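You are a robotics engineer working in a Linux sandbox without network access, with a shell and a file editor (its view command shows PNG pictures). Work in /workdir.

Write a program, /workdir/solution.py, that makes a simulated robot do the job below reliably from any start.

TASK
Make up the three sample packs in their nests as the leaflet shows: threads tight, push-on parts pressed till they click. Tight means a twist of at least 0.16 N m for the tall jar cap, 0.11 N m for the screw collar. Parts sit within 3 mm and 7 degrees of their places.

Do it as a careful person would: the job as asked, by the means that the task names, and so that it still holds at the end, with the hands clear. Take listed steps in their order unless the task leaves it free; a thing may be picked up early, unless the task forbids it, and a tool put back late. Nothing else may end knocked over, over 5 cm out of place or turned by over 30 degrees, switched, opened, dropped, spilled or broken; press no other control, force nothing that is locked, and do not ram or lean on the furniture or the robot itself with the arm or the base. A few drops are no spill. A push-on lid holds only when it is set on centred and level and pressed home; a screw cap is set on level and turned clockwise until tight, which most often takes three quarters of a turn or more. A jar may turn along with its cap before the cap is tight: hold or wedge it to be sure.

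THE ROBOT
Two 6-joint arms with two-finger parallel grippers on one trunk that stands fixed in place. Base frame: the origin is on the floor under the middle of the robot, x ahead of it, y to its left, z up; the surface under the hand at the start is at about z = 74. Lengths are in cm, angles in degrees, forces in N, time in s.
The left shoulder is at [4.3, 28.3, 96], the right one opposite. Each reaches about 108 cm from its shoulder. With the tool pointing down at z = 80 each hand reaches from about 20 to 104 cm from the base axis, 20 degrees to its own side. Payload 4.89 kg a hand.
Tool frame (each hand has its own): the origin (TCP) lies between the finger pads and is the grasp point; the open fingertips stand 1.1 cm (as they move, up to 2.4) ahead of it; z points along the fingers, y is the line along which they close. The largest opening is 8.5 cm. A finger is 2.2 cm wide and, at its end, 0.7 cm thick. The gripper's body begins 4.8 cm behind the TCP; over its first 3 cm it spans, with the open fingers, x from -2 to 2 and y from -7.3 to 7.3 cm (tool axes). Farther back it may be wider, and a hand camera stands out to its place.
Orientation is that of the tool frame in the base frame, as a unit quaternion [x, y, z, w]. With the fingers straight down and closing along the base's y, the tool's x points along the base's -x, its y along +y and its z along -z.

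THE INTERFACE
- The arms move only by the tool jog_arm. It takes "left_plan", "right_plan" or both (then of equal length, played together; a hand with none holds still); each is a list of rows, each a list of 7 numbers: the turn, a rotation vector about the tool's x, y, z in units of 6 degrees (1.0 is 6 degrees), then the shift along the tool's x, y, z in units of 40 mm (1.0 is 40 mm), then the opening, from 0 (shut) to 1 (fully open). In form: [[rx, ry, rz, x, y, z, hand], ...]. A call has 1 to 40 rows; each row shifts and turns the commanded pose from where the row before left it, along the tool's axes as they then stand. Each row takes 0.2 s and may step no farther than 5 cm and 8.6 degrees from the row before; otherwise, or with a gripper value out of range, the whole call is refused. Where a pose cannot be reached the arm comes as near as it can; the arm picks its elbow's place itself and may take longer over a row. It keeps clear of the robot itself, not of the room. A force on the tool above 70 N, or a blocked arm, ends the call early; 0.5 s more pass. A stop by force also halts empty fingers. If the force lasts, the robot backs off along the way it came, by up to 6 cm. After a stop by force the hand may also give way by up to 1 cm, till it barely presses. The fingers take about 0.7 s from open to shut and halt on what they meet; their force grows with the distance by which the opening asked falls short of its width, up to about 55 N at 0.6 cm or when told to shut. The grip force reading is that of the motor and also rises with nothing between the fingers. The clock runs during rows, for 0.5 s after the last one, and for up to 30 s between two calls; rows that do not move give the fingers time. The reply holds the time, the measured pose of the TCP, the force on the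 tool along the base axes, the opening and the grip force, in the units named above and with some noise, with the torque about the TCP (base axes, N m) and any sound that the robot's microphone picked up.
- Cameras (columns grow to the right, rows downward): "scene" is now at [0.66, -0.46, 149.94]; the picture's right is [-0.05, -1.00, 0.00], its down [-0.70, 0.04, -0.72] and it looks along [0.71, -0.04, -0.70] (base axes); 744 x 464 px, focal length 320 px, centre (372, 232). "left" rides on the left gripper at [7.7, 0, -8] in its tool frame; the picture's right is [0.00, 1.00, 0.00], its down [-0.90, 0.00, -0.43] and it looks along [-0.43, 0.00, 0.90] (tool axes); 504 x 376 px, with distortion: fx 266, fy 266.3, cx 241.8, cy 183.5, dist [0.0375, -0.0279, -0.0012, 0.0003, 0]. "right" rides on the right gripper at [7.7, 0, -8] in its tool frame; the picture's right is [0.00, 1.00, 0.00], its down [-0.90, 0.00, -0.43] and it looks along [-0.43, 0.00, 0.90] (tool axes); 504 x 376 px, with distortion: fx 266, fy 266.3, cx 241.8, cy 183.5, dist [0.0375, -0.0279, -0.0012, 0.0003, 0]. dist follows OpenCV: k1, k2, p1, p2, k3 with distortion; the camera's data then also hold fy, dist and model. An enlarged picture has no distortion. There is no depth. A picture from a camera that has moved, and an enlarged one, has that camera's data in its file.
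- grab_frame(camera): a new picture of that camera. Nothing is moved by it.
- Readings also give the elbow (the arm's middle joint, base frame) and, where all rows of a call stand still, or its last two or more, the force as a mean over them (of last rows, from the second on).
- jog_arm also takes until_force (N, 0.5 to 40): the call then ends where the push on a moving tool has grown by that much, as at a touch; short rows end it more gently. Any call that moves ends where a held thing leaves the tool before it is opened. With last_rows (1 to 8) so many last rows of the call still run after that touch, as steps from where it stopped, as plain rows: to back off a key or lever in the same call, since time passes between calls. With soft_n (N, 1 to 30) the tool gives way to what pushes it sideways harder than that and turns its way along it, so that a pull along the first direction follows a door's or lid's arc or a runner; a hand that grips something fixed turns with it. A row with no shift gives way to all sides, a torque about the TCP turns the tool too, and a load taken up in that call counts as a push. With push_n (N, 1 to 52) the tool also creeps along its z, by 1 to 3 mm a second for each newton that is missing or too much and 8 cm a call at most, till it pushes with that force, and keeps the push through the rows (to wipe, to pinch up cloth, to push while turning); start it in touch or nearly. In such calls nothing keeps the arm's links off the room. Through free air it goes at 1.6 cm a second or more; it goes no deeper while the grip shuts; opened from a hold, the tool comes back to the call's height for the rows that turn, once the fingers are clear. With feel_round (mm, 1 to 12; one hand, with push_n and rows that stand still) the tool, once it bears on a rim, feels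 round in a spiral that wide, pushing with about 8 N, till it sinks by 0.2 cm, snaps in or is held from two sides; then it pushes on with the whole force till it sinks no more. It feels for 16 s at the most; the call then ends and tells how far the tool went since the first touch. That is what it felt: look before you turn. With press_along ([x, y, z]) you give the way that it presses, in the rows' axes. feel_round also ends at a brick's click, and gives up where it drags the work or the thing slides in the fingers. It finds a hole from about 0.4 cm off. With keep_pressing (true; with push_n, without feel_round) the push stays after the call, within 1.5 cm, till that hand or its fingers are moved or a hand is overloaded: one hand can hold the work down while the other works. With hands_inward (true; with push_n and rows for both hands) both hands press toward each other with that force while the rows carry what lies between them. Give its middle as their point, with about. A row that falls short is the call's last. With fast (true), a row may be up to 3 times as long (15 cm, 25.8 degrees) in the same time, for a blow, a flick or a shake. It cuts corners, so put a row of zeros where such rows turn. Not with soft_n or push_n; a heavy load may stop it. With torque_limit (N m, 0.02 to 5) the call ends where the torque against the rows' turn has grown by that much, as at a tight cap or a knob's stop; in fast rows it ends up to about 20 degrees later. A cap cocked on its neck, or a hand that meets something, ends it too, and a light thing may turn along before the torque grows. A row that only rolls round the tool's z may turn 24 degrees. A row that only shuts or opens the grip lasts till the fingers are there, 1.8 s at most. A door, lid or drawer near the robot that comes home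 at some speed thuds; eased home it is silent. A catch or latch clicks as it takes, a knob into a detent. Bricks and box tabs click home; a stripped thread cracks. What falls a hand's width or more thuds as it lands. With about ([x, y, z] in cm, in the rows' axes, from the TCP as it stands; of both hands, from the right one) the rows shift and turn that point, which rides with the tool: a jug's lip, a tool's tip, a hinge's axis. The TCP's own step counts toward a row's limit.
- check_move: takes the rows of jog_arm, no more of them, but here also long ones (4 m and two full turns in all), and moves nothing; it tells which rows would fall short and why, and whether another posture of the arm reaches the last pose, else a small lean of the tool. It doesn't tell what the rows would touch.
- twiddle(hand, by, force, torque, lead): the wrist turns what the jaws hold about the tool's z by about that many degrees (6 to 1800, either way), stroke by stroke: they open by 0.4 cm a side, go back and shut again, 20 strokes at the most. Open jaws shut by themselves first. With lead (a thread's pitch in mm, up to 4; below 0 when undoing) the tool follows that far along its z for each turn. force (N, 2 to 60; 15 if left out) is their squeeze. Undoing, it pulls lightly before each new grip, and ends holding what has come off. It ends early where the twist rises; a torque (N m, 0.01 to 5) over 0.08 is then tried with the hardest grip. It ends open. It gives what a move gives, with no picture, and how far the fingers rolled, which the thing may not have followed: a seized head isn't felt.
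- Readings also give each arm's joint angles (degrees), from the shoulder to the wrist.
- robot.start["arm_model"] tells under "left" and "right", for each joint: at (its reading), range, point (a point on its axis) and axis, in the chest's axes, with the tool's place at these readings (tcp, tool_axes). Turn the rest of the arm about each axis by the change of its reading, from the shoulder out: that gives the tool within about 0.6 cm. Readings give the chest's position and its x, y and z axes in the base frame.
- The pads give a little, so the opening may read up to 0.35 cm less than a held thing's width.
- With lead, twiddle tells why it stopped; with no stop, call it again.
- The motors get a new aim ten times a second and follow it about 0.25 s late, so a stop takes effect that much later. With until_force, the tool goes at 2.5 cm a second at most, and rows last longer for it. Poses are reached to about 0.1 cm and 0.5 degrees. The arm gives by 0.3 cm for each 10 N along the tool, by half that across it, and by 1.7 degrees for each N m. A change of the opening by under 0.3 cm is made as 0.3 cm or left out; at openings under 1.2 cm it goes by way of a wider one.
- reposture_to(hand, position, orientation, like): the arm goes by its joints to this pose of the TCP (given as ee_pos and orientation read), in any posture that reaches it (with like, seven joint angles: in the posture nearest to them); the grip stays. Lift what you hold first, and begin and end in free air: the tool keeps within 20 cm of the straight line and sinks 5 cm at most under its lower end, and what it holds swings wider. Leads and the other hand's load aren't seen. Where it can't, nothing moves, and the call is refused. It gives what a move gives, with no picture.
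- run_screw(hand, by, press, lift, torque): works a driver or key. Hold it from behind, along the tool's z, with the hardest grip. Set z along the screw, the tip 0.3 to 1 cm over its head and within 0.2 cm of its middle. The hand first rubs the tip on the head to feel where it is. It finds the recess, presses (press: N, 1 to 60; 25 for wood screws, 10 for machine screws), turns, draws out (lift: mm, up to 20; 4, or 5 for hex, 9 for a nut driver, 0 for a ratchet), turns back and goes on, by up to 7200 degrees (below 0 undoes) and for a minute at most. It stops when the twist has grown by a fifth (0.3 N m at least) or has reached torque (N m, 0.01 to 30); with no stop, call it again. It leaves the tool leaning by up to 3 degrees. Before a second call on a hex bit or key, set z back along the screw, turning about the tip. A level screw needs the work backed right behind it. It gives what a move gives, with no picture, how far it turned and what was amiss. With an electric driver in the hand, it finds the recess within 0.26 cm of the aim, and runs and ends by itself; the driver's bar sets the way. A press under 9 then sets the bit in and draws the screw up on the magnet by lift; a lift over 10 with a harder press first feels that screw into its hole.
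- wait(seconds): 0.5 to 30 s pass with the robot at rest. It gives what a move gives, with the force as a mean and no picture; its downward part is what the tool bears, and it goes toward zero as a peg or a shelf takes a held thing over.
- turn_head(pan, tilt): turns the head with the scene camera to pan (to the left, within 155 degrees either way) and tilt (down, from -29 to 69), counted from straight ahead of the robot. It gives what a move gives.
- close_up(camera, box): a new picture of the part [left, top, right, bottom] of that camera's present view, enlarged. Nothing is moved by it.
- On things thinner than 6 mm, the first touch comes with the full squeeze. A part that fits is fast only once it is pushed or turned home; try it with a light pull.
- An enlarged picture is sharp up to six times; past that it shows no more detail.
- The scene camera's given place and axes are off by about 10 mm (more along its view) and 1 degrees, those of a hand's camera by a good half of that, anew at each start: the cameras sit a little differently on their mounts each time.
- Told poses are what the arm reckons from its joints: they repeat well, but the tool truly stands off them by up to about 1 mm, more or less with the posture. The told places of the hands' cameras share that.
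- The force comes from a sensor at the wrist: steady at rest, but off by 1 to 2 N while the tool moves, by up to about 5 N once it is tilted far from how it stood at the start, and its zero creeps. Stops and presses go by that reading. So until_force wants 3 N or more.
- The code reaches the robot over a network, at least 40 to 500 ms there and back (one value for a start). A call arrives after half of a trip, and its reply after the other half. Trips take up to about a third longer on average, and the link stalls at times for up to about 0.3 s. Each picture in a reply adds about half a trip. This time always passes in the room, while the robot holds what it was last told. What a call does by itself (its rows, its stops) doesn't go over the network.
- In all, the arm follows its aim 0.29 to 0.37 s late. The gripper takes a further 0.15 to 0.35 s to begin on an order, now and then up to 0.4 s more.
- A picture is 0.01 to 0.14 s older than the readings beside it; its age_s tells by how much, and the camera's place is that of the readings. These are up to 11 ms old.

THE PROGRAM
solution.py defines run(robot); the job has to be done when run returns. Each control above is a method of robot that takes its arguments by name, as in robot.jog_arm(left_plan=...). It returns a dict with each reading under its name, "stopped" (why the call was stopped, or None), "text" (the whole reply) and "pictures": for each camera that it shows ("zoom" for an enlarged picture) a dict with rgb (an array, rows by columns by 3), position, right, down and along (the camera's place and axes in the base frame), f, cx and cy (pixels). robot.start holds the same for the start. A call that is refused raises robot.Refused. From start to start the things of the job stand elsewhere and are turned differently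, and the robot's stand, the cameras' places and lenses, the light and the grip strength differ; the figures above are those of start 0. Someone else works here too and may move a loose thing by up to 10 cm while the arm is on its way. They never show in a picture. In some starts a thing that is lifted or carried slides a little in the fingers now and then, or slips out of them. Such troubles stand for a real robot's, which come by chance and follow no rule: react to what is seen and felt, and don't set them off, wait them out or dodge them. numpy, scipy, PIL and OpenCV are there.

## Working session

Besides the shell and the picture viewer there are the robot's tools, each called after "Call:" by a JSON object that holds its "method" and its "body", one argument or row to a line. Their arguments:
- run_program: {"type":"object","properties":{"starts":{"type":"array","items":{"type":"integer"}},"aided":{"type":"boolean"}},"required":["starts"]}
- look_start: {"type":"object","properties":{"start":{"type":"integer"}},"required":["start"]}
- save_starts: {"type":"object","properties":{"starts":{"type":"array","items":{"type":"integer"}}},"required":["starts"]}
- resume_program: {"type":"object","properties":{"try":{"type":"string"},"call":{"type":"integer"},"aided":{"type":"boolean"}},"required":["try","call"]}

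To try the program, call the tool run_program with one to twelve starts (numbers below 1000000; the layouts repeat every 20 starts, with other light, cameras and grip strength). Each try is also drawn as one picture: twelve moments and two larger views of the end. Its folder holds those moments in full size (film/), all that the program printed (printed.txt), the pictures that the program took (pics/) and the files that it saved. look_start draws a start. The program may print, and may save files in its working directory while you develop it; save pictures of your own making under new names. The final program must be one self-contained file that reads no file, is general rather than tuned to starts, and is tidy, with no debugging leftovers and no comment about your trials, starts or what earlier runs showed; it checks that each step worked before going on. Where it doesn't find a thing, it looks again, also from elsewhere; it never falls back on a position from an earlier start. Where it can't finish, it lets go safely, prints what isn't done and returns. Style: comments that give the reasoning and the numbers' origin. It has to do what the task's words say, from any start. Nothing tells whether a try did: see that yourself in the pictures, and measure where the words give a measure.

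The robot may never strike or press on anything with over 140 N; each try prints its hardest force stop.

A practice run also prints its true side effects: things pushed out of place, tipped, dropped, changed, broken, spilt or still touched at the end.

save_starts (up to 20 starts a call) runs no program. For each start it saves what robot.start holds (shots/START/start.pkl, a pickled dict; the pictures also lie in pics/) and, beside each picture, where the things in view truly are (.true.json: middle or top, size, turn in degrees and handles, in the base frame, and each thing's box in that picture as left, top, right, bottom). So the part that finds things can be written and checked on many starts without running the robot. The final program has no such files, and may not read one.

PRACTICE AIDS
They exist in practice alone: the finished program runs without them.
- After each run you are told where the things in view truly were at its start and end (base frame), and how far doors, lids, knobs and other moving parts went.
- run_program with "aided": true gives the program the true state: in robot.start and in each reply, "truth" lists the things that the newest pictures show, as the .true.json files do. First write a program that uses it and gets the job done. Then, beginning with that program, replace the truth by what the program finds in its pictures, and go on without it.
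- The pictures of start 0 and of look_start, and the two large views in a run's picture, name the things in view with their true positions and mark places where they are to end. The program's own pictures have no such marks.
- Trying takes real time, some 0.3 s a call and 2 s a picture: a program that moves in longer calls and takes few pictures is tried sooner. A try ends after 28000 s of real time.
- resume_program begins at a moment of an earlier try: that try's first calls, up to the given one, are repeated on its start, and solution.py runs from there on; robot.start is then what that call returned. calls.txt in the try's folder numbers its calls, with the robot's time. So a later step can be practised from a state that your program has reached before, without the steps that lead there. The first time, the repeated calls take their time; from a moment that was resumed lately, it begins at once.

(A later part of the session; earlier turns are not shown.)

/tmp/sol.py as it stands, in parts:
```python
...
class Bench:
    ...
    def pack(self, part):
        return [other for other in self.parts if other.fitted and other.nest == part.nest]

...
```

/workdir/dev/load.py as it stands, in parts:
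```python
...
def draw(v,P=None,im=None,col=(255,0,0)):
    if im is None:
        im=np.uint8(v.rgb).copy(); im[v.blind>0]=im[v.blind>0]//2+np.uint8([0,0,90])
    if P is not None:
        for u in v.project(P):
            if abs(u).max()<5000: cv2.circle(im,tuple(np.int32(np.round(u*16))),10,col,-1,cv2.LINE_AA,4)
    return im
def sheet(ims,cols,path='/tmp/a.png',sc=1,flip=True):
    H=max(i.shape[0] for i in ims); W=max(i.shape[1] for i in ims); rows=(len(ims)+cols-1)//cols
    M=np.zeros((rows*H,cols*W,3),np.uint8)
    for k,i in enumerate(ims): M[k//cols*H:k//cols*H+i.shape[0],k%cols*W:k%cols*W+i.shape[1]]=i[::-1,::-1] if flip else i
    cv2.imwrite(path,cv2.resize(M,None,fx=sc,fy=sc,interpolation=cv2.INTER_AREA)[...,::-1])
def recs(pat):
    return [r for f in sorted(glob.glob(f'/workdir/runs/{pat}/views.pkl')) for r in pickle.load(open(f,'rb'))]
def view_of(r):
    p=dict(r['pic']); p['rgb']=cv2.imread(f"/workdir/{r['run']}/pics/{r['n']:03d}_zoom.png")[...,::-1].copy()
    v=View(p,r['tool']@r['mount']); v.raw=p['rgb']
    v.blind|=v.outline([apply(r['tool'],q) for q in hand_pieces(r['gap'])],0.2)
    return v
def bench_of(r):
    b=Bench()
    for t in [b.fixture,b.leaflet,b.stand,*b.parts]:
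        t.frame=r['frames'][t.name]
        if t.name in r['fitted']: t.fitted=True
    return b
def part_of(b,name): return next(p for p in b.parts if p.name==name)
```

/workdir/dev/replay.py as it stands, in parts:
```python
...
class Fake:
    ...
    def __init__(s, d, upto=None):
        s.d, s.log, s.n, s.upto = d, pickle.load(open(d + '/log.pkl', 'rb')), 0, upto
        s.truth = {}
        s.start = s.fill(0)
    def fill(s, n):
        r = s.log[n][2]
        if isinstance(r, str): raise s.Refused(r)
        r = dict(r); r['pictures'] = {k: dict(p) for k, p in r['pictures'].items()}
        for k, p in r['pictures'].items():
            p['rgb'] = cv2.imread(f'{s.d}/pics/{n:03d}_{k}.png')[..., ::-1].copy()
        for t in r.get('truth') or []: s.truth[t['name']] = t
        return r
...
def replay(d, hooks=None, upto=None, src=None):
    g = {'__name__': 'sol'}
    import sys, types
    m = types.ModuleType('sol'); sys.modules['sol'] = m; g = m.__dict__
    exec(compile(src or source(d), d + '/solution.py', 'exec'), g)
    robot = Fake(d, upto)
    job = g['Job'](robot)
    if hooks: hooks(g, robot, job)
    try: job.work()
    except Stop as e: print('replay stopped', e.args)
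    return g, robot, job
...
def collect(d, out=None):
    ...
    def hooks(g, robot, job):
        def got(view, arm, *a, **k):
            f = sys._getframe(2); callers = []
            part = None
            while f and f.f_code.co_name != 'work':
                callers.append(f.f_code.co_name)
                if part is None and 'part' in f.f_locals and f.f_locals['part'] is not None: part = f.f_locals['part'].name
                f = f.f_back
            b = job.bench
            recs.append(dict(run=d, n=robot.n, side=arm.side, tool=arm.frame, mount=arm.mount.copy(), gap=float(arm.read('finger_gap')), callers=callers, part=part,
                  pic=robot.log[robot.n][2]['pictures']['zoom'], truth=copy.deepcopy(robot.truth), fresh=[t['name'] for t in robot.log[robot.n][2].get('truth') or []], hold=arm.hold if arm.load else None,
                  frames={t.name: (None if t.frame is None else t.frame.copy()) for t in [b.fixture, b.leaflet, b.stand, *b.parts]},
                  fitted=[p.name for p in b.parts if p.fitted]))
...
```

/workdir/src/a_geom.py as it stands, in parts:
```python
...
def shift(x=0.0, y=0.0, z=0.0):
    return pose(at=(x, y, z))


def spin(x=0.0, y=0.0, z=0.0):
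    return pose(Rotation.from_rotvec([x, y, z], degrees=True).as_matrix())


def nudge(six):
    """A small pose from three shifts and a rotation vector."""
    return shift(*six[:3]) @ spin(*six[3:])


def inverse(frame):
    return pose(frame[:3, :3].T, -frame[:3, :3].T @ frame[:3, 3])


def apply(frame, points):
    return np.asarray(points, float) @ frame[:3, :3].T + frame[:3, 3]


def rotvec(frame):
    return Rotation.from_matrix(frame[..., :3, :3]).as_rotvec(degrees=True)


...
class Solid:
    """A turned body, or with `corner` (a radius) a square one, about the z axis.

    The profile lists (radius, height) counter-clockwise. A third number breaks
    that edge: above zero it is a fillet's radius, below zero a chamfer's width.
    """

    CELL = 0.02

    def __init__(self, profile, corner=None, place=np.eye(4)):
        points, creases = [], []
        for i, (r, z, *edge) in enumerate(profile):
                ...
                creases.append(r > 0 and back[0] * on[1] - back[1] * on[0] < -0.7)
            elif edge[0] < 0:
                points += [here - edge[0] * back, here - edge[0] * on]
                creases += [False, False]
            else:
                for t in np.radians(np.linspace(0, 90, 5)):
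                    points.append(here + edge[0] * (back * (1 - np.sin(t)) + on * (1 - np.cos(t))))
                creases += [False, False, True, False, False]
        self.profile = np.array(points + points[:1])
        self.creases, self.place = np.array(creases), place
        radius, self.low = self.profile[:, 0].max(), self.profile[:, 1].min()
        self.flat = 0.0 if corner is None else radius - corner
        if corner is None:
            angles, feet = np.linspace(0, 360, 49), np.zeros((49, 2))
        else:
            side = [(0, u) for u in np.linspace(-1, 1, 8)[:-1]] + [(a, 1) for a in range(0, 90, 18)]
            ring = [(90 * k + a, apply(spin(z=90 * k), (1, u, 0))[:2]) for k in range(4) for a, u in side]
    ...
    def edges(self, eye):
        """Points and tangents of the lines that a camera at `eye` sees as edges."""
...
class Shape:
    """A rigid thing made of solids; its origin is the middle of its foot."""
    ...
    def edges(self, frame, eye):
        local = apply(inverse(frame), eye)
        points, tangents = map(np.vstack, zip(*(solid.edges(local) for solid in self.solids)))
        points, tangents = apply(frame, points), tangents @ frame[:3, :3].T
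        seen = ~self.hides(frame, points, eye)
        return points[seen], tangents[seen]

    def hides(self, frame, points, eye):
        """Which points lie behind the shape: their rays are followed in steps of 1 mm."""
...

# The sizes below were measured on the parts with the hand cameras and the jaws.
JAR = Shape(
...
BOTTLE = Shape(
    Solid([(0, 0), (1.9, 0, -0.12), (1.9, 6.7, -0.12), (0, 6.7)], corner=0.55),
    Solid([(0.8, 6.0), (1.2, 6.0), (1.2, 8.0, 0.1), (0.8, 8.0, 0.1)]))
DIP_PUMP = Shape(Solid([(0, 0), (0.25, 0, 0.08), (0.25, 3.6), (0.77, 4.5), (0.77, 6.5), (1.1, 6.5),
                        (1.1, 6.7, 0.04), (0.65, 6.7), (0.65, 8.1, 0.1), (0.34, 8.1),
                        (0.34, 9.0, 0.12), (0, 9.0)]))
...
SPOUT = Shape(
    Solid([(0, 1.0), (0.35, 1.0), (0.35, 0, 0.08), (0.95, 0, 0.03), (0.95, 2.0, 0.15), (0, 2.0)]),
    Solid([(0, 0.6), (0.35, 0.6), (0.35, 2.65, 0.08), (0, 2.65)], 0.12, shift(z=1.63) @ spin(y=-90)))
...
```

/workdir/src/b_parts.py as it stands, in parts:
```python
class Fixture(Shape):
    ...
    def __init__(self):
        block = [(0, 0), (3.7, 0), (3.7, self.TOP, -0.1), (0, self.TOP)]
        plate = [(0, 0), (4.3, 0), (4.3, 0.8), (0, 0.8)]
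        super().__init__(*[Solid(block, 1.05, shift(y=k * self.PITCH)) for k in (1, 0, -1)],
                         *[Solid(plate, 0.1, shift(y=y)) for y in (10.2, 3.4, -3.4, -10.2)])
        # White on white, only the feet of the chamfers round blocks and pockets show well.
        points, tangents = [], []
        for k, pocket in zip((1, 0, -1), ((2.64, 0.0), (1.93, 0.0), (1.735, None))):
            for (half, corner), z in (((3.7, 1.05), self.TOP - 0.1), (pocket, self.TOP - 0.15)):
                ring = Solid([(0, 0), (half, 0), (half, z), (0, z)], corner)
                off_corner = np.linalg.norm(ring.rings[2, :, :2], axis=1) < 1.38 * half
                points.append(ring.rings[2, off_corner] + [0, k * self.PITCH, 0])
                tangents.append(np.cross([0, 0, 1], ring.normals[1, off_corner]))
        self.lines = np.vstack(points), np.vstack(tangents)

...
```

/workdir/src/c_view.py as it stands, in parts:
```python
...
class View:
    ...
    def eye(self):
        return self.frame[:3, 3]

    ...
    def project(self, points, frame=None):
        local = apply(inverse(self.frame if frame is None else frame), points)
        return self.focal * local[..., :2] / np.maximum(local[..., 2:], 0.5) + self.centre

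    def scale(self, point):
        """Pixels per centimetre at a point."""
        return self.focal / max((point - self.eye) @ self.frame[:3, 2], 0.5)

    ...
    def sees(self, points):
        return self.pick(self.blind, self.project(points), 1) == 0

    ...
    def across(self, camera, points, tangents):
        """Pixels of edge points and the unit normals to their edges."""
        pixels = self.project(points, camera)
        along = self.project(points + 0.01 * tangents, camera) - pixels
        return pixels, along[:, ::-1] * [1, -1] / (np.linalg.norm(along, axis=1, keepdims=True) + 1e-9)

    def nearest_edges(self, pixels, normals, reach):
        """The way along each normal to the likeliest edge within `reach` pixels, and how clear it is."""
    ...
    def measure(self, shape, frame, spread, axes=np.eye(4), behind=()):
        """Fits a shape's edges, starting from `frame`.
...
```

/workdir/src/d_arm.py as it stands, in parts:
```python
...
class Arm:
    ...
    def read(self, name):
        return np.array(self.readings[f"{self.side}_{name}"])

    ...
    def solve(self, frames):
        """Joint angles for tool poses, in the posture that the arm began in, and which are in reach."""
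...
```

```bash
cd /workdir; python3 - <<'EOF'
s=open('dev/replay.py').read()
s=s.replace("""        s.truth = {}
""","""        s.truth = {}
        files = sorted((f for f in glob.glob(d + '/pics/*.png') if not os.path.basename(f).startswith('000')), key=lambda f: int(os.path.basename(f).split('_')[0]))
        shots = [(n, k) for n, l in enumerate(s.log) if n and not isinstance(l[2], str) for k in l[2]['pictures']]
        if len(files) != len(shots): print('pictures', len(files), len(shots))
        s.files = dict(zip(shots, files)); s.files.update({(0, k): f'{d}/pics/000_{k}.png' for k in ('left', 'right', 'scene')})
""")
s=s.replace("cv2.imread(f'{s.d}/pics/{n:03d}_{k}.png')","cv2.imread(s.files[n, k])")
s=s.replace("recs.append(dict(run=d, n=robot.n,","recs.append(dict(run=d, n=robot.n, file=robot.files[robot.n, 'zoom'],")
s=s.replace("except Stop as e: print('replay stopped', e.args)","except (Stop, Exception) as e: print('replay stopped', repr(e))")
open('dev/replay.py','w').write(s)
s=open('dev/load.py').read()
s=s.replace('''cv2.imread(f"/workdir/{r['run']}/pics/{r['n']:03d}_zoom.png")''','''cv2.imread("/workdir/"+r['file'])''')
open('dev/load.py','w').write(s)
EOF
export OPENBLAS_NUM_THREADS=1; time (ls -d runs/01[56]_start* | xargs -P2 -n1 python3 dev/replay.py); grep -h "trying again\|does not\|screw ->\|find_front\|plan ->" runs/016*/printed.txt | cut -c1-170
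```

```text
runs/015_start2 70
runs/015_start1 83
runs/016_start0 67
runs/016_start3 70
runs/016_start7 28
runs/016_start4 72
[  34   77.0]   find_front -> square jar at [65.22 -4.48 76.36] yaw 43 tilt 0 ERR [0.02 0.02 0.06] yaw -0 truetilt 0
[  34   77.0]   plan -> right final=True pick yaw 43 slant 0 put yaw -0 open 6.8 goal [78.63  9.61 75.4 ]
[  58  117.4]   find_front -> square bottle at [ 94.26 -22.13  77.77] yaw 110 tilt 0 ERR [-0.04  0.27 -0.23] yaw -2 truetilt 0
[  58  117.4]   plan -> right final=True pick yaw 110 slant 0 put yaw -0 open 5.4 goal [78.55  1.01 75.4 ]
[  86  169.8]   find_front -> airless barrel at [ 79.32 -39.32  77.91] yaw -115 tilt 0 ERR [ 0.02 -0.02  0.01] yaw 0 truetilt 0
[  86  169.8]   plan -> right final=True pick yaw -100 slant 0 put yaw 15 open 5.0 goal [78.48 -7.59 75.4 ]
[ 105  207.2]   plan -> left final=True pick yaw 0 slant 0 put yaw -15 open 6.0 goal [78.63  9.61 76.  ]
[ 123  240.9]   plan -> right final=True pick yaw -0 slant 0 put yaw 15 open 2.9 goal [78.55  1.01 76.9 ]
[ 143  273.7]   plan -> right final=True pick yaw 0 slant 0 put yaw 15 open 4.2 goal [78.48 -7.59 75.8 ]
[ 165  311.0]   plan -> left final=True pick yaw -0 slant 0 put yaw -15 open 3.0 goal [78.63  9.61 79.75]
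[ 186  346.1]   plan -> right final=True pick yaw -0 slant 0 put yaw 15 open 4.7 goal [78.55  1.01 82.06]
[ 216  414.1]   screw -> True
[ 221  422.0]   plan -> right final=True pick yaw -0 slant 0 put yaw 30 open 5.0 goal [78.48 -7.59 82.2 ]
[ 240  458.3]   plan -> left final=True pick yaw -30 slant 0 put yaw -30 open 7.1 goal [78.63  9.61 79.1 ]
[ 260  513.2]   screw -> False
the tall jar cap does not sit as it should
[ 266  528.7]   plan -> right final=True pick yaw 133 slant 0 put yaw 15 open 3.5 goal [78.55  1.01 85.  ]
[ 286  570.6]   plan -> left final=True pick yaw -0 slant 0 put yaw -30 open 3.8 goal [78.48 -7.59 85.1 ]
[ 303  599.2]   plan -> left final=True pick yaw -0 slant 0 put yaw -30 open 5.1 goal [78.48 -7.59 84.2 ]
[  41   99.7]   find_front -> square jar at [87.83 27.9  76.37] yaw -119 tilt 0 ERR [0.03 0.1  0.07] yaw 1 truetilt 0
[  41   99.7]   plan -> left final=True pick yaw -119 slant 0 put yaw 0 open 6.8 goal [73.57 -0.31 75.4 ]
[  67  152.0]   find_front -> square bottle at [ 54.7  -35.57  77.78] yaw 127 tilt 0 ERR [-0.1   0.13 -0.22] yaw -3 truetilt 0
[  67  152.0]   plan -> right final=True pick yaw 127 slant 0 put yaw 0 open 5.4 goal [73.57 -8.91 75.4 ]
[  90  197.3]   find_front -> airless barrel at [ 87.58 -33.06  77.91] yaw -93 tilt 0 ERR [-0.02  0.04  0.01] yaw -2 truetilt 0
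[  90  197.3]   plan -> right final=True pick yaw -78 slant 0 put yaw 15 open 5.0 goal [ 73.57 -17.51  75.4 ]
[ 111  235.5]   plan -> right final=True pick yaw 0 slant 0 put yaw 0 open 6.0 goal [73.57 -0.31 76.  ]
[ 128  266.9]   plan -> right final=True pick yaw 0 slant 0 put yaw 15 open 2.9 goal [73.57 -8.91 76.9 ]
[ 147  303.6]   plan -> right final=True pick yaw 0 slant 0 put yaw 30 open 4.2 goal [ 73.57 -17.51  75.8 ]
[ 169  346.3]   plan -> left final=True pick yaw -0 slant 0 put yaw -15 open 3.0 goal [73.57 -0.31 79.75]
[ 188  382.1]   plan -> right final=True pick yaw -15 slant 0 put yaw -15 open 4.7 goal [73.57 -8.91 82.06]
[ 285  544.5]   screw -> True
[ 290  554.9]   plan -> right final=True pick yaw -0 slant 0 put yaw 15 open 5.0 goal [ 73.57 -17.51  82.2 ]
[ 308  592.9]   plan -> left final=True pick yaw -0 slant 0 put yaw -30 open 7.1 goal [73.57 -0.31 79.1 ]
[ 332  652.3]   screw -> False
the tall jar cap does not sit as it should
[ 338  669.0]   plan -> right final=True pick yaw 89 slant 0 put yaw -15 open 3.5 goal [73.57 -8.91 85.  ]
[ 358  705.7]   plan -> right final=True pick yaw 15 slant 0 put yaw 0 open 3.8 goal [ 73.57 -17.51  85.1 ]
[ 375  733.9]   plan -> right final=True pick yaw -0 slant 0 put yaw 0 open 5.1 goal [ 73.57 -17.51  84.2 ]
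[  35   79.9]   find_front -> square jar at [70.57 26.1  76.36] yaw -19 tilt 0 ERR [-0.03 -0.    0.06] yaw -0 truetilt 0
[  35   79.9]   plan -> left final=True pick yaw -19 slant 0 put yaw 0 open 6.8 goal [68.46 -0.41 75.4 ]
[  63  136.3]   find_front -> square bottle at [ 64.56 -56.43  77.78] yaw -57 tilt 0 ERR [ 0.16 -0.13 -0.22] yaw -0 truetilt 0
[  63  136.3]   plan -> right final=True pick yaw -57 slant 0 put yaw 0 open 5.4 goal [68.47 -9.01 75.4 ]
[  87  186.9]   find_front -> airless barrel at [ 51.35 -45.16  77.95] yaw -117 tilt 0 ERR [0.05 0.04 0.05] yaw 3 truetilt 0
[  87  186.9]   plan -> right final=True pick yaw -102 slant 0 put yaw 15 open 5.0 goal [ 68.48 -17.61  75.4 ]
the airless barrel does not sit as it should
[ 103  217.5]   plan -> right final=True pick yaw -6 slant 0 put yaw 0 open 5.0 goal [ 68.48 -17.61  75.4 ]
[ 120  250.5]   plan -> left final=True pick yaw 0 slant 0 put yaw -15 open 6.0 goal [68.46 -0.41 76.  ]
[ 137  284.8]   plan -> right final=True pick yaw -0 slant 0 put yaw 15 open 2.9 goal [68.47 -9.01 76.9 ]
[ 153  316.9]   plan -> right final=True pick yaw -45 slant 0 put yaw -30 open 4.2 goal [ 68.48 -17.61  75.8 ]
[ 173  355.9]   plan -> left final=True pick yaw -0 slant 0 put yaw -30 open 3.0 goal [68.46 -0.41 79.75]
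[ 194  394.6]   plan -> right final=True pick yaw -0 slant 0 put yaw 15 open 4.7 goal [68.47 -9.01 82.06]
[ 238  489.5]   screw -> True
[ 243  497.7]   plan -> right final=True pick yaw -0 slant 0 put yaw 0 open 5.0 goal [ 68.48 -17.61  82.2 ]
[ 263  533.3]   plan -> right final=True pick yaw 30 slant 0 put yaw 30 open 7.1 goal [68.46 -0.41 79.1 ]
[ 294  607.4]   screw -> True
[ 299  615.7]   plan -> right final=True pick yaw -61 slant 0 put yaw 15 open 3.5 goal [68.47 -9.01 85.  ]
[ 322  661.4]   plan -> left final=True pick yaw -0 slant 0 put yaw -45 open 3.8 goal [ 68.48 -17.61  85.1 ]
[ 340  693.6]   plan -> left final=True pick yaw -15 slant 0 put yaw -30 open 5.1 goal [ 68.48 -17.61  84.2 ]
[  44  102.4]   find_front -> square jar at [54.76 -0.9  76.36] yaw -118 tilt 0 ERR [-0.04  0.    0.06] yaw -0 truetilt 0
[  44  102.4]   plan -> right final=True pick yaw -118 slant 0 put yaw 0 open 6.8 goal [68.53  9.64 75.4 ]
[  71  153.1]   find_front -> square bottle at [ 51.26 -29.18  77.8 ] yaw -87 tilt 0 ERR [ 0.06 -0.18 -0.2 ] yaw 0 truetilt 0
[  71  153.1]   plan -> right final=True pick yaw -87 slant 0 put yaw 0 open 5.4 goal [68.54  1.04 75.4 ]
[  88  185.7]   find_front -> airless barrel at [ 94.55 -30.93  77.91] yaw -90 tilt 0 ERR [-0.05  0.07  0.01] yaw 53 truetilt 0
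real	1m3.961s
user	2m0.787s
sys	0m2.097s
```

```bash
cd /workdir; cat >> dev/load.py <<'EOF'
def true_frame(r,part):
    t=r['truth'][part.name]
    R=spin(z=t['yaw']+90)
    return shift(*t['centre'])@R@shift(0.85*(part.shape is SPOUT),0,-part.shape.height/2)
def crop(v,im,P,m=15,size=420):
    u=v.project(P); lo=np.maximum(u.min(0)-m,0).astype(int); hi=(u.max(0)+m).astype(int)
    c=im[lo[1]:hi[1],lo[0]:hi[0]]; s=size/max(c.shape[:2]); return cv2.resize(c,None,fx=s,fy=s,interpolation=cv2.INTER_CUBIC)
EOF
cat > /tmp/t.py <<'EOF'
exec(open('/workdir/dev/load.py').read())
R=[r for r in recs('01[56]*') if r['part']=='square bottle']
print([(r['run'][-8:],r['n'],r['callers'][0]) for r in R])
ims=[]
for r in [r for r in R if r['callers'][0] in('find_front','check')][:8:2]:
    v=view_of(r); b=bench_of(r); p=part_of(b,r['part']); F=true_frame(r,p)
    P,_=p.shape.edges(F,v.eye)
    g=np.uint8(255*(v.raw/255.)**0.6)
    ims.append(crop(v,g,P)); ims.append(crop(v,draw(v,P,g.copy(),(0,255,255)),P))
sheet(ims,4)
EOF
python3 /tmp/t.py
```

```text
[('5_start1', 58, 'look_round'), ('5_start1', 60, 'find_front'), ('5_start1', 62, 'find_front'), ('5_start1', 64, 'take'), ('5_start1', 69, 'line_up'), ('5_start1', 79, 'check'), ('5_start2', 52, 'look_round'), ('5_start2', 54, 'find_front'), ('5_start2', 56, 'find_front'), ('5_start2', 58, 'find_front'), ('5_start2', 60, 'take'), ('5_start2', 67, 'line_up'), ('5_start2', 74, 'check'), ('6_start0', 54, 'look_round'), ('6_start0', 56, 'find_front'), ('6_start0', 58, 'find_front'), ('6_start0', 60, 'take'), ('6_start0', 68, 'line_up'), ('6_start0', 78, 'check'), ('6_start3', 63, 'look_round'), ('6_start3', 65, 'find_front'), ('6_start3', 67, 'find_front'), ('6_start3', 69, 'take'), ('6_start3', 77, 'line_up'), ('6_start3', 84, 'check'), ('6_start4',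 57, 'look_round'), ('6_start4', 59, 'find_front'), ('6_start4', 61, 'find_front'), ('6_start4', 63, 'find_front'), ('6_start4', 65, 'take'), ('6_start4', 72, 'line_up'), ('6_start4', 79, 'check'), ('6_start7', 65, 'look_round'), ('6_start7', 67, 'find_front'), ('6_start7', 69, 'find_front'), ('6_start7', 71, 'find_front'), ('6_start7', 73, 'take'), ('6_start7', 78, 'line_up'), ('6_start7', 84, 'check')]
```

View /tmp/a.png

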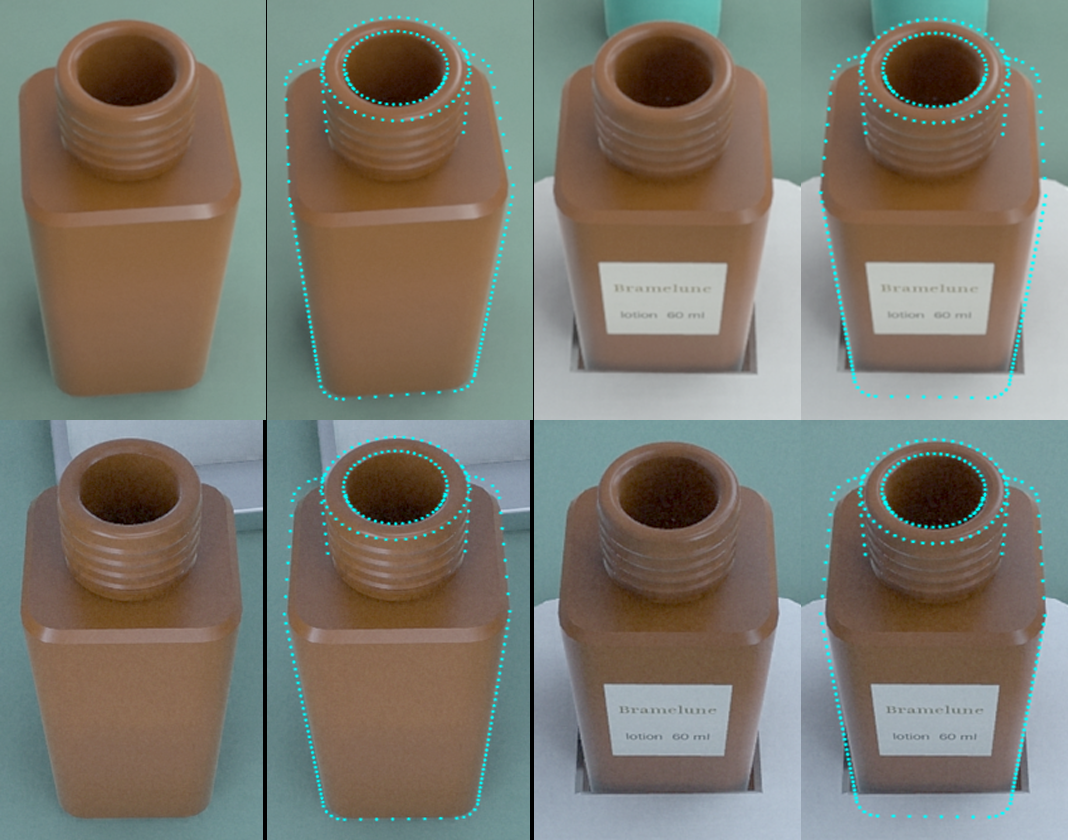

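```bash
cd /workdir; sed -i 's/Solid(\[(0, 0), (1.9, 0, -0.12), (1.9, 6.7, -0.12), (0, 6.7)\], corner=0.55)/Solid([(0, 0), (1.9, 0, -0.15), (1.9, 6.4, -0.15), (0, 6.4)], corner=0.6)/' src/a_geom.py
cat > /tmp/bias.py <<'EOF'
exec(open('/workdir/dev/load.py').read())
import collections
S=collections.defaultdict(list)
names=sys.argv[2:] 
for r in recs(sys.argv[1]):
    c=r['callers'][0]
    if not r['part'] or r['part'] not in r['fresh'] or (names and not any(n in r['part'] for n in names)): continue
    v=view_of(r); b=bench_of(r); p=part_of(b,r['part']); F=true_frame(r,p)
    if r['truth'][p.name]['tilt']>1: continue
    behind=[b.stand] if p.shape is DIP_PUMP and c in('take','look_round') else [b.fixture,*b.pack(p)] if c=='check' else []
    G,share=v.measure(p.shape,F,[.15,.15,.2,2,2,2 if p.period else 0],behind=behind)
    d=apply(G,p.shape.middle)-apply(F,p.shape.middle)
    a=apply(F,p.shape.middle)-v.eye; a[2]=0; a/=np.linalg.norm(a); s=np.cross([0,0,1],a)
    rv=rotvec(G@inverse(F))
    S[p.name,c].append([d@a,d@s,d[2],rv@s,rv@a,rv[2],share])
for k in sorted(S):
    A=np.array(S[k]); print(f'{k[0]:17s}{k[1]:11s}{len(A):3d}',' '.join(f'{m:+.2f}±{s:.2f}' for m,s in zip(A.mean(0),A.std(0))))
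EOF
python3 /tmp/bias.py '01[56]*'
```

```text
airless actuator check        5 +0.04±0.02 +0.00±0.04 +0.01±0.03 +1.87±1.84 -0.11±0.27 +0.00±0.00 +0.74±0.03
airless actuator line_up      5 +0.03±0.03 -0.01±0.09 -0.01±0.05 +2.29±2.21 -0.14±1.80 +0.00±0.00 +0.81±0.06
airless actuator look_round   5 +0.00±0.04 -0.01±0.06 +0.10±0.03 -0.86±0.15 +0.28±0.19 +0.00±0.00 +0.94±0.02
airless actuator take         5 -0.01±0.05 +0.01±0.06 +0.06±0.09 -0.29±4.33 -0.10±0.34 +0.00±0.00 +0.84±0.03
airless barrel   check        7 +0.06±0.09 -0.01±0.03 -0.00±0.07 -0.98±0.51 -0.37±0.30 +0.00±0.00 +0.77±0.03
airless barrel   find_front  13 -0.03±0.03 +0.02±0.04 +0.05±0.02 -0.41±0.28 -0.11±0.16 -0.00±0.00 +0.77±0.04
airless barrel   line_up      7 -0.00±0.03 +0.02±0.03 +0.06±0.03 -0.31±0.28 -0.26±0.12 +0.00±0.00 +0.82±0.02
airless barrel   look_round   6 -0.04±0.02 +0.01±0.05 -0.03±0.06 -0.39±0.19 +0.24±0.13 -0.00±0.00 +0.87±0.04
airless barrel   take         7 +0.05±0.07 +0.01±0.03 -0.04±0.06 -0.72±1.07 -0.24±0.26 +0.00±0.00 +0.78±0.05
airless pump     check        5 +0.05±0.04 -0.00±0.03 -0.05±0.05 -1.57±0.43 +0.42±0.72 -0.00±0.00 +0.76±0.05
airless pump     line_up      5 +0.07±0.03 +0.02±0.03 -0.07±0.04 -0.74±0.92 -0.72±0.42 +0.00±0.00 +0.79±0.03
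airless pump     look_round   5 +0.02±0.03 +0.03±0.03 -0.07±0.03 +0.27±0.17 +1.60±0.32 +0.00±0.00 +0.84±0.02
airless pump     take         5 +0.04±0.03 +0.01±0.04 -0.06±0.02 -0.61±0.28 +1.14±0.35 -0.00±0.00 +0.76±0.02
blue overcap     check        5 +0.04±0.03 -0.01±0.04 -0.09±0.03 -0.74±1.32 +0.20±0.61 +0.00±0.00 +0.83±0.04
blue overcap     line_up      5 +0.02±0.04 -0.02±0.07 -0.07±0.04 -0.94±1.30 -0.09±0.61 +0.00±0.00 +0.97±0.03
blue overcap     look_round   5 +0.05±0.04 +0.03±0.05 -0.07±0.04 -0.39±0.28 +1.78±0.29 -0.00±0.00 +0.94±0.02
blue overcap     take         5 -0.04±0.06 +0.02±0.06 +0.07±0.02 -1.25±0.11 -0.01±0.09 +0.00±0.00 +0.93±0.03
dip tube pump    check       12 +0.06±0.03 +0.01±0.05 +0.12±0.02 -1.83±0.08 -0.13±0.07 -0.00±0.00 +0.69±0.01
dip tube pump    line_up      6 +0.05±0.03 +0.02±0.02 -0.12±0.05 +0.13±0.39 -0.31±0.23 +0.00±0.00 +0.74±0.03
dip tube pump    look_round   5 -0.10±0.03 +0.05±0.05 +0.14±0.03 +0.15±0.24 +0.70±0.19 -0.00±0.00 +0.86±0.03
dip tube pump    take        12 -0.14±0.03 +0.02±0.04 +0.29±0.02 -0.84±0.22 -0.09±0.11 +0.00±0.00 +0.65±0.11
follower piston  check        5 +0.00±0.00 +0.00±0.00 +0.00±0.00 +0.00±0.00 +0.00±0.00 +0.00±0.00 +0.00±0.00
follower piston  line_up      5 +0.10±0.02 -0.01±0.03 -0.17±0.07 +0.02±1.94 +0.27±0.32 +0.00±0.00 +0.88±0.05
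follower piston  look_round   5 +0.01±0.03 -0.02±0.01 -0.07±0.02 -0.68±0.05 +0.58±0.15 +0.00±0.00 +0.95±0.02
follower piston  take         5 +0.01±0.03 +0.02±0.03 -0.12±0.03 -0.94±0.40 -0.29±0.20 +0.00±0.00 +0.92±0.02
refill pod       check        5 +0.01±0.04 +0.01±0.03 +0.01±0.02 -0.50±0.10 +0.01±0.27 +0.00±0.00 +0.80±0.01
refill pod       line_up      5 -0.02±0.04 +0.03±0.05 +0.02±0.03 -0.52±0.22 +0.05±0.18 +0.00±0.00 +0.76±0.02
refill pod       look_round   5 +0.01±0.05 -0.02±0.05 +0.05±0.03 -0.56±0.07 -0.03±0.13 +0.00±0.00 +0.98±0.01
refill pod       take         5 +0.00±0.05 -0.00±0.04 +0.02±0.01 -0.61±0.12 +0.04±0.06 -0.00±0.00 +0.83±0.02
screw collar     check        4 +0.06±0.04 -0.00±0.02 -0.02±0.06 +0.47±1.01 -0.03±0.37 +0.00±0.00 +0.80±0.02
screw collar     line_up      4 +0.01±0.07 +0.03±0.04 +0.01±0.05 -0.06±0.16 -0.05±0.33 -0.00±0.00 +0.78±0.01
screw collar     look_round   4 +0.02±0.01 +0.06±0.04 -0.09±0.02 +1.06±0.49 -0.88±0.34 +0.00±0.00 +0.80±0.09
screw collar     take         4 +0.06±0.04 +0.02±0.02 -0.10±0.03 +0.40±0.23 +0.06±0.11 -0.00±0.00 +0.76±0.00
sealing disc     check        5 -0.02±0.08 -0.01±0.09 +0.07±0.13 -0.49±0.25 -1.23±0.62 -0.00±0.00 +0.78±0.04
sealing disc     line_up      5 +0.07±0.04 +0.03±0.08 -0.05±0.02 -0.49±0.22 -0.52±0.20 +0.00±0.00 +0.88±0.01
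sealing disc     look_round   6 +0.01±0.04 -0.00±0.08 +0.11±0.03 -1.00±0.48 +1.09±0.25 -0.00±0.00 +0.99±0.00
sealing disc     take         6 -0.01±0.04 +0.01±0.08 +0.05±0.03 -0.11±0.08 -0.28±0.19 -0.00±0.00 +0.67±0.30
spout head       check        4 +0.11±0.03 +0.03±0.02 -0.19±0.03 -1.19±1.02 +0.11±0.13 -0.33±0.40 +0.71±0.04
spout head       line_up      4 +0.16±0.03 +0.04±0.02 -0.23±0.04 -0.31±0.28 +0.59±0.61 -0.12±0.22 +0.69±0.03
spout head       look_round   4 +0.04±0.03 +0.06±0.04 -0.13±0.01 -2.16±0.20 +0.31±0.27 +0.78±0.51 +0.85±0.05
spout head       take         4 +0.13±0.03 +0.00±0.05 -0.20±0.05 -0.55±0.49 -0.37±0.37 +0.16±0.36 +0.71±0.01
square bottle    check        6 +0.11±0.03 +0.02±0.04 -0.15±0.02 +0.30±0.45 +0.09±0.45 -0.08±1.54 +0.76±0.03
square bottle    find_front  15 +0.19±0.04 +0.05±0.04 -0.20±0.03 +0.18±0.52 +0.26±0.18 +0.29±0.38 +0.80±0.03
square bottle    line_up      6 +0.18±0.04 +0.02±0.03 -0.15±0.02 -0.31±0.23 -0.10±0.35 -0.10±0.60 +0.77±0.02
square bottle    look_round   6 +0.13±0.02 +0.04±0.02 -0.23±0.04 +0.12±0.18 +0.56±0.24 -0.50±0.62 +0.88±0.04
square bottle    take         6 +0.09±0.08 +0.02±0.03 -0.20±0.05 -0.19±0.58 -0.06±0.13 -0.09±1.04 +0.77±0.01
square jar       check        6 +0.01±0.04 +0.01±0.06 +0.01±0.03 +0.92±0.46 +0.09±0.06 -0.15±0.39 +0.73±0.03
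square jar       find_front  10 +0.00±0.07 +0.01±0.06 +0.06±0.04 +0.25±0.42 -0.02±0.06 -0.22±0.18 +0.72±0.04
square jar       line_up      6 +0.02±0.03 +0.00±0.07 +0.01±0.06 +0.11±0.31 -0.37±0.16 +0.17±0.38 +0.73±0.02
square jar       look_round   6 -0.00±0.03 +0.02±0.07 +0.06±0.02 +0.55±0.23 +0.13±0.12 -0.22±0.43 +0.96±0.03
square jar       take         6 -0.02±0.05 -0.02±0.01 +0.04±0.06 +0.64±0.40 -0.01±0.07 -0.22±0.22 +0.74±0.05
tall jar cap     check        5 +0.03±0.05 -0.04±0.05 -0.03±0.04 +0.39±1.70 +0.49±0.70 -0.00±0.00 +0.76±0.04
tall jar cap     line_up      5 +0.02±0.06 +0.03±0.07 -0.02±0.04 -0.95±1.19 +0.07±0.88 -0.00±0.00 +0.97±0.03
tall jar cap     look_round   5 +0.01±0.04 +0.04±0.07 -0.06±0.04 -0.60±0.21 -0.27±0.32 +0.00±0.00 +0.94±0.02
tall jar cap     take         5 +0.02±0.02 +0.04±0.08 -0.02±0.02 -1.18±0.13 -0.50±0.49 -0.00±0.00 +0.81±0.02
```

```bash
cd /workdir; grep -n "1.9, 6\." src/a_geom.py; cat > /tmp/ov.py <<'EOF'
exec(open('/workdir/dev/load.py').read())
R=recs(sys.argv[1]); ims=[]
for spec in sys.argv[2:]:
    name,c,k=spec.split(':')
    r=[r for r in R if r['part'] and name in r['part'] and r['callers'][0]==c][int(k)]
    v=view_of(r); b=bench_of(r); p=part_of(b,r['part']); F=true_frame(r,p)
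    P,_=p.shape.edges(F,v.eye)
    g=np.uint8(255*(v.raw/255.)**0.7)
    u=v.project(P); lo=np.maximum(u.min(0)-15,0).astype(int); hi=(u.max(0)+15).astype(int)
    c=g[lo[1]:hi[1],lo[0]:hi[0]]; s=400/max(c.shape[:2]); c=cv2.resize(c,None,fx=s,fy=s,interpolation=cv2.INTER_CUBIC)
    for q in (u-lo+.5)*s-.5: cv2.circle(c,tuple(np.int32(q*16)),12,(255,0,0),-1,cv2.LINE_AA,4)
    ims.append(c)
sheet(ims,4)
EOF
python3 /tmp/ov.py '01[56]*' bottle:find_front:0 bottle:take:1 dip:take:0 dip:check:8 spout:take:0 spout:look_round:1 piston:take:0 actuator:take:1
```

```text
204:    Solid([(0, 0), (1.9, 0, -0.15), (1.9, 6.4, -0.15), (0, 6.4)], corner=0.6),
```

View /tmp/a.png

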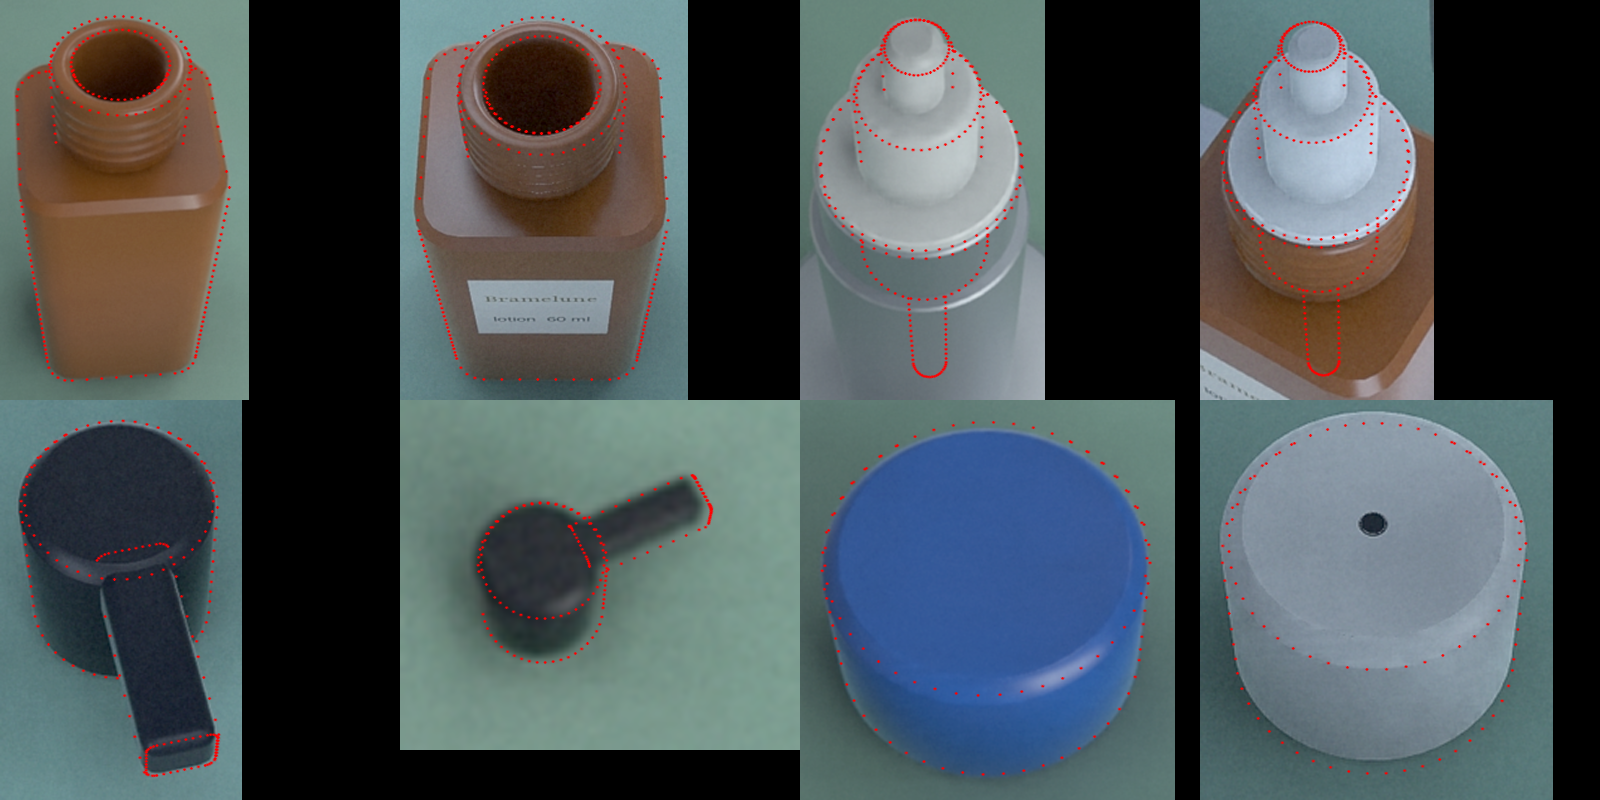

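```bash
cd /workdir; python3 - <<'EOF'
s=open('src/a_geom.py').read()
old=s[s.index("    The profile lists (radius, height)"):s.index("        self.profile = np.array(points + points[:1])")]
new='''    The profile lists (radius, height) counter-clockwise; a third number chamfers that edge.
    """

    CELL = 0.02

    def __init__(self, profile, corner=None, place=np.eye(4)):
        points, creases = [], []
        for i, (r, z, *chamfer) in enumerate(profile):
            here = np.array([r, z], float)
            back, on = (np.array(profile[(i + k) % len(profile)][:2]) - here for k in (-1, 1))
            back, on = back / np.linalg.norm(back), on / np.linalg.norm(on)
            if chamfer:
                # Both borders of a wide chamfer show as lines; those of a narrow one run together.
                points += [here + chamfer[0] * back, here + chamfer[0] * on]
                creases += [chamfer[0] > 0.11] * 2
            else:
                points.append(here)
                creases.append(r > 0 and back[0] * on[1] - back[1] * on[0] < -0.7)
'''
s=s.replace(old,new)
import re
a=s.index("# The sizes below")
tail=s[a:]
tail=re.sub(r", -(0\.\d+)\)",r", \1)",tail)
s=s[:a]+tail
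open('src/a_geom.py','w').write(s)
s=open('src/b_parts.py').read()
s=s.replace("(3.7, self.TOP, -0.1)","(3.7, self.TOP, 0.1)")
open('src/b_parts.py','w').write(s)
EOF
cat > dev/refine.py <<'EOF'
exec(open('/workdir/dev/load.py').read())
from scipy.spatial import cKDTree
M={
'square jar':(lambda a,b,c,d,e,f,g,h:Shape(Solid([(0,0),(2.6,0,a),(2.6,b,c),(0,b)],corner=d),Solid([(e,3.0),(f,3.0),(f,4.7,g),(e,4.7,h)])),[.15,3.7,.15,.9,1.935,2.3,.08,.08]),
'refill pod':(lambda a,b,c,d,e,f,g:Shape(Solid([(0,0),(a,0,b),(a,c),(d,c),(d,4.4,e),(f,4.4,g),(f,3.3),(0,3.3)])),[1.9,.2,4.2,2.19,.05,1.6,.05]),
'sealing disc':(lambda a,b,c,d,e,f,g,h:Shape(Solid([(0,0),(a,0,b),(a,c),(d,c),(d,e,f),(g,e),(g,2.0,h),(0,2.0)])),[1.57,.12,.6,2.15,.85,.04,.68,.1]),
'tall jar cap':(lambda a,b,c,d:Shape(Solid([(0,2.8),(2.38,2.8),(2.38,0,.08),(a,0,b),(a,d,c),(0,d)])),[2.75,.05,.15,3.1]),
'square bottle':(lambda a,b,c,d,e,f,g,h:Shape(Solid([(0,0),(1.9,0,a),(1.9,b,c),(0,b)],corner=d),Solid([(e,5.5),(f,5.5),(f,8.0,g),(e,8.0,h)])),[.15,6.3,.15,.6,.8,1.2,.1,.1]),
'dip tube pump':(lambda a,b,c,d,e,f,g,h,i:Shape(Solid([(0,0),(.25,0,.08),(.25,3.6),(.77,4.5),(.77,a),(b,a),(b,c,d),(e,c),(e,f,g),(h,f),(h,9.0,i),(0,9.0)])),[6.5,1.1,6.7,.04,.65,8.1,.08,.3,.08]),
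'screw collar':(lambda a,b,c,d,e:Shape(Solid([(d,1.6),(1.27,1.6),(1.27,0,.06),(a,0,b),(a,e,c),(d,e)])),[1.55,.03,.13,.7,1.9]),
'spout head':(lambda a,b,c,d,e,f,g,h:Shape(Solid([(0,1.0),(.35,1.0),(.35,0,.08),(a,0,b),(a,2.0,c),(0,2.0)]),Solid([(0,.6),(d,.6),(d,e,h),(0,e)],f,shift(z=g)@spin(y=-90))),[.95,.03,.15,.33,2.6,.1,1.5,.06]),
'airless barrel':(lambda a,b,c,d,e:Shape(Solid([(0,0),(a,0,b),(a,7.8,c),(d,7.8,e),(d,.4),(0,.4)])),[1.7,.1,.06,1.36,.08]),
'follower piston':(lambda a,b,c,d:Shape(Solid([(0,0),(a,0,b),(a,d,c),(0,d)])),[1.32,.2,.13,1.6]),
'airless pump':(lambda a,b,c,d,e,f,g,h,i,j,k:Shape(Solid([(0,0),(a,0,b),(a,c),(d,c),(d,e,f),(g,e),(g,h,i),(j,h),(j,3.7,k),(0,3.7)])),[1.32,.13,1.0,1.7,2.0,.03,1.39,2.9,.1,.32,.1]),
'airless actuator':(lambda a,b,c,d:Shape(Solid([(0,1.0),(.35,1.0),(.35,0,.08),(a,0,b),(a,d,c),(0,d)])),[1.1,.03,.18,1.6]),
'blue overcap':(lambda a,b,c,d:Shape(Solid([(0,2.9),(1.44,2.9),(1.44,0,.05),(a,0,b),(a,d,c),(0,d)])),[1.74,.03,.15,3.1]),
}
ALL=recs(sys.argv[1])
for name in M:
    if sys.argv[2:] and not any(n in name for n in sys.argv[2:]): continue
    mk,x0=M[name]; x0=np.array(x0,float); x=x0.copy()
    V=[]
    for r in ALL:
        if r['part']!=name or name not in r['fresh'] or r['truth'][name]['tilt']>0 or r['callers'][0]=='check': continue
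        v=view_of(r); b=bench_of(r); p=part_of(b,name); F=true_frame(r,p)
        if name=='dip tube pump' and r['callers'][0]!='line_up' and F[2,3]>75: continue
        beh=[b.stand] if name=='dip tube pump' and r['callers'][0]!='line_up' else []
        V.append([v,F,beh,np.zeros(6),r['callers'][0]=='line_up'])
    for it,reach in enumerate((.1,.07,.05,.04,.035)):
        sh=mk(*x); shs=[mk(*(x+0.004*e)) for e in np.eye(len(x))]
        n=len(x); N=n+6*len(V); H=np.zeros((N,N)); g=np.zeros(N); tot=[]
        for k,(v,F,beh,six,held) in enumerate(V):
            c=shift(*sh.middle); Fk=F@c@nudge(six)@inverse(c)
            P,T=sh.edges(Fk,v.eye); ok=v.sees(P)
            for t in beh: ok&=~t.shape.hides(t.frame,P,v.eye)
            P,T=P[ok],T[ok]; sc=v.scale(P.mean(0))
            px,nm=v.across(v.frame,P,T); rc=max(reach*sc,2); way,w=v.nearest_edges(px,nm,rc)
            w=w/(1+(way/(0.4+.5*rc))**2)**2/ (1+0.02*sc)**2
            J=np.zeros((len(P),N)); loc=apply(inverse(Fk),v.eye)
            for j,s2 in enumerate(shs):
                Q=apply(Fk,np.vstack([so.edges(loc)[0] for so in s2.solids])); d,i=cKDTree(Q).query(P)
                J[:,j]=((v.project(Q[i])-px)*nm).sum(1)/0.004*(d<0.015)
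            for j in range(6):
                G=F@c@nudge(six+1e-3*np.eye(6)[j])@inverse(c)@inverse(Fk)
                J[:,n+6*k+j]=((v.project(apply(G,P))-px)*nm).sum(1)/1e-3
            w=w/8
            H+=(J.T*w)@J; g+=J.T@(w*way); tot.append(np.mean((w>0)&(abs(way)<.4+.4*rc)))
            sp=np.array([.05,.05,.05 if held else .025,.3,.3,.4]); sl=slice(n+6*k,n+6*k+6)
            H[sl,sl]+=np.diag(1/sp**2); g[sl]-=six/sp**2
        H[:n,:n]+=np.eye(n)/.06**2; g[:n]-=(x-x0)/.06**2
        d=np.linalg.solve(H,g); x=np.maximum(x+d[:n],0.012)
        for k,e in enumerate(V): e[3]=e[3]+d[n+6*k:n+6*k+6]
    print(name,len(V),'share %.2f'%np.mean(tot),'\n  x0',x0,'\n  x ',x,'\n  sd',np.sqrt(np.diag(np.linalg.inv(H))[:n]),'z',np.mean([e[3][2] for e in V]).round(3),flush=True)
EOF
export OPENBLAS_NUM_THREADS=1; (python3 dev/refine.py '01[56]*' 'jar' pod disc bottle > /tmp/r1 &  python3 dev/refine.py '01[56]*' dip collar spout airless piston overcap > /tmp/r2; wait); cat /tmp/r1 /tmp/r2
```

```text
square jar 28 share 0.77 
  x0 [0.15  3.7   0.15  0.9   1.935 2.3   0.08  0.08 ] 
  x  [0.17  3.669 0.124 0.872 1.923 2.296 0.012 0.046] 
  sd [0.029 0.016 0.006 0.016 0.013 0.009 0.019 0.027] z -0.001
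refill pod 15 share 0.82 
  x0 [1.9  0.2  4.2  2.19 0.05 1.6  0.05] 
  x  [1.901 0.218 4.221 2.193 0.042 1.6   0.068] 
  sd [0.009 0.041 0.044 0.013 0.029 0.017 0.041] z 0.0
dip tube pump 15 share 0.86 
  x0 [6.5  1.1  6.7  0.04 0.65 8.1  0.08 0.3  0.08] 
  x  [6.499 1.109 6.702 0.038 0.654 8.099 0.08  0.299 0.084] 
  sd [0.044 0.013 0.051 0.051 0.015 0.048 0.048 0.012 0.029] z -0.0
screw collar 12 share 0.71 
  x0 [1.55 0.03 0.13 0.7  1.9 ] 
  x  [1.546 0.054 0.104 0.701 1.906] 
  sd [0.007 0.034 0.009 0.007 0.019] z 0.002
spout head 12 share 0.69 
  x0 [0.95 0.03 0.15 0.33 2.6  0.1  1.5  0.06] 
  x  [0.932 0.041 0.131 0.318 2.611 0.116 1.548 0.066] 
  sd [0.008 0.036 0.013 0.012 0.024 0.05  0.036 0.041] z 0.002
airless barrel 32 share 0.80 
  x0 [1.7  0.1  0.06 1.36 0.08] 
  x  [1.697 0.106 0.045 1.4   0.053] 
  sd [0.004 0.035 0.017 0.016 0.031] z 0.001
follower piston 15 share 0.73 
  x0 [1.32 0.2  0.13 1.6 ] 
  x  [1.313 0.181 0.127 1.614] 
  sd [0.007 0.033 0.011 0.024] z 0.001
airless pump 14 share 0.74 
  x0 [1.32 0.13 1.   1.7  2.   0.03 1.39 2.9  0.1  0.32 0.1 ] 
  x  [1.312 0.138 1.017 1.685 1.997 0.033 1.372 2.912 0.088 0.345 0.087] 
  sd [0.03  0.055 0.041 0.013 0.051 0.051 0.014 0.045 0.045 0.013 0.031] z 0.001
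airless actuator 15 share 0.67 
  x0 [1.1  0.03 0.18 1.6 ] 
  x  [1.104 0.049 0.154 1.63 ] 
  sd [0.007 0.032 0.01  0.023] z 0.001
blue overcap 15 share 0.61 
  x0 [1.74 0.03 0.15 3.1 ] 
  x  [1.728 0.012 0.118 3.097] 
  sd [0.008 0.039 0.013 0.024] z -0.002/workdir/dev/refine.py:36: RuntimeWarning: Mean of empty slice.
  P,T=P[ok],T[ok]; sc=v.scale(P.mean(0))
numpy/_core/_methods.py:136: RuntimeWarning: invalid value encountered in divide
  ret = um.true_divide(
Traceback (most recent call last):
  File "/workdir/dev/refine.py", line 37, in <module>
    px,nm=v.across(v.frame,P,T); rc=max(reach*sc,2); way,w=v.nearest_edges(px,nm,rc)
                                                           ~~~~~~~~~~~~~~~^^^^^^^^^^
  File "/tmp/sol.py", line 517, in nearest_edges
    steps = np.arange(-reach - 1.5, reach + 1.51, 0.5)
ValueError: arange: cannot compute length
```

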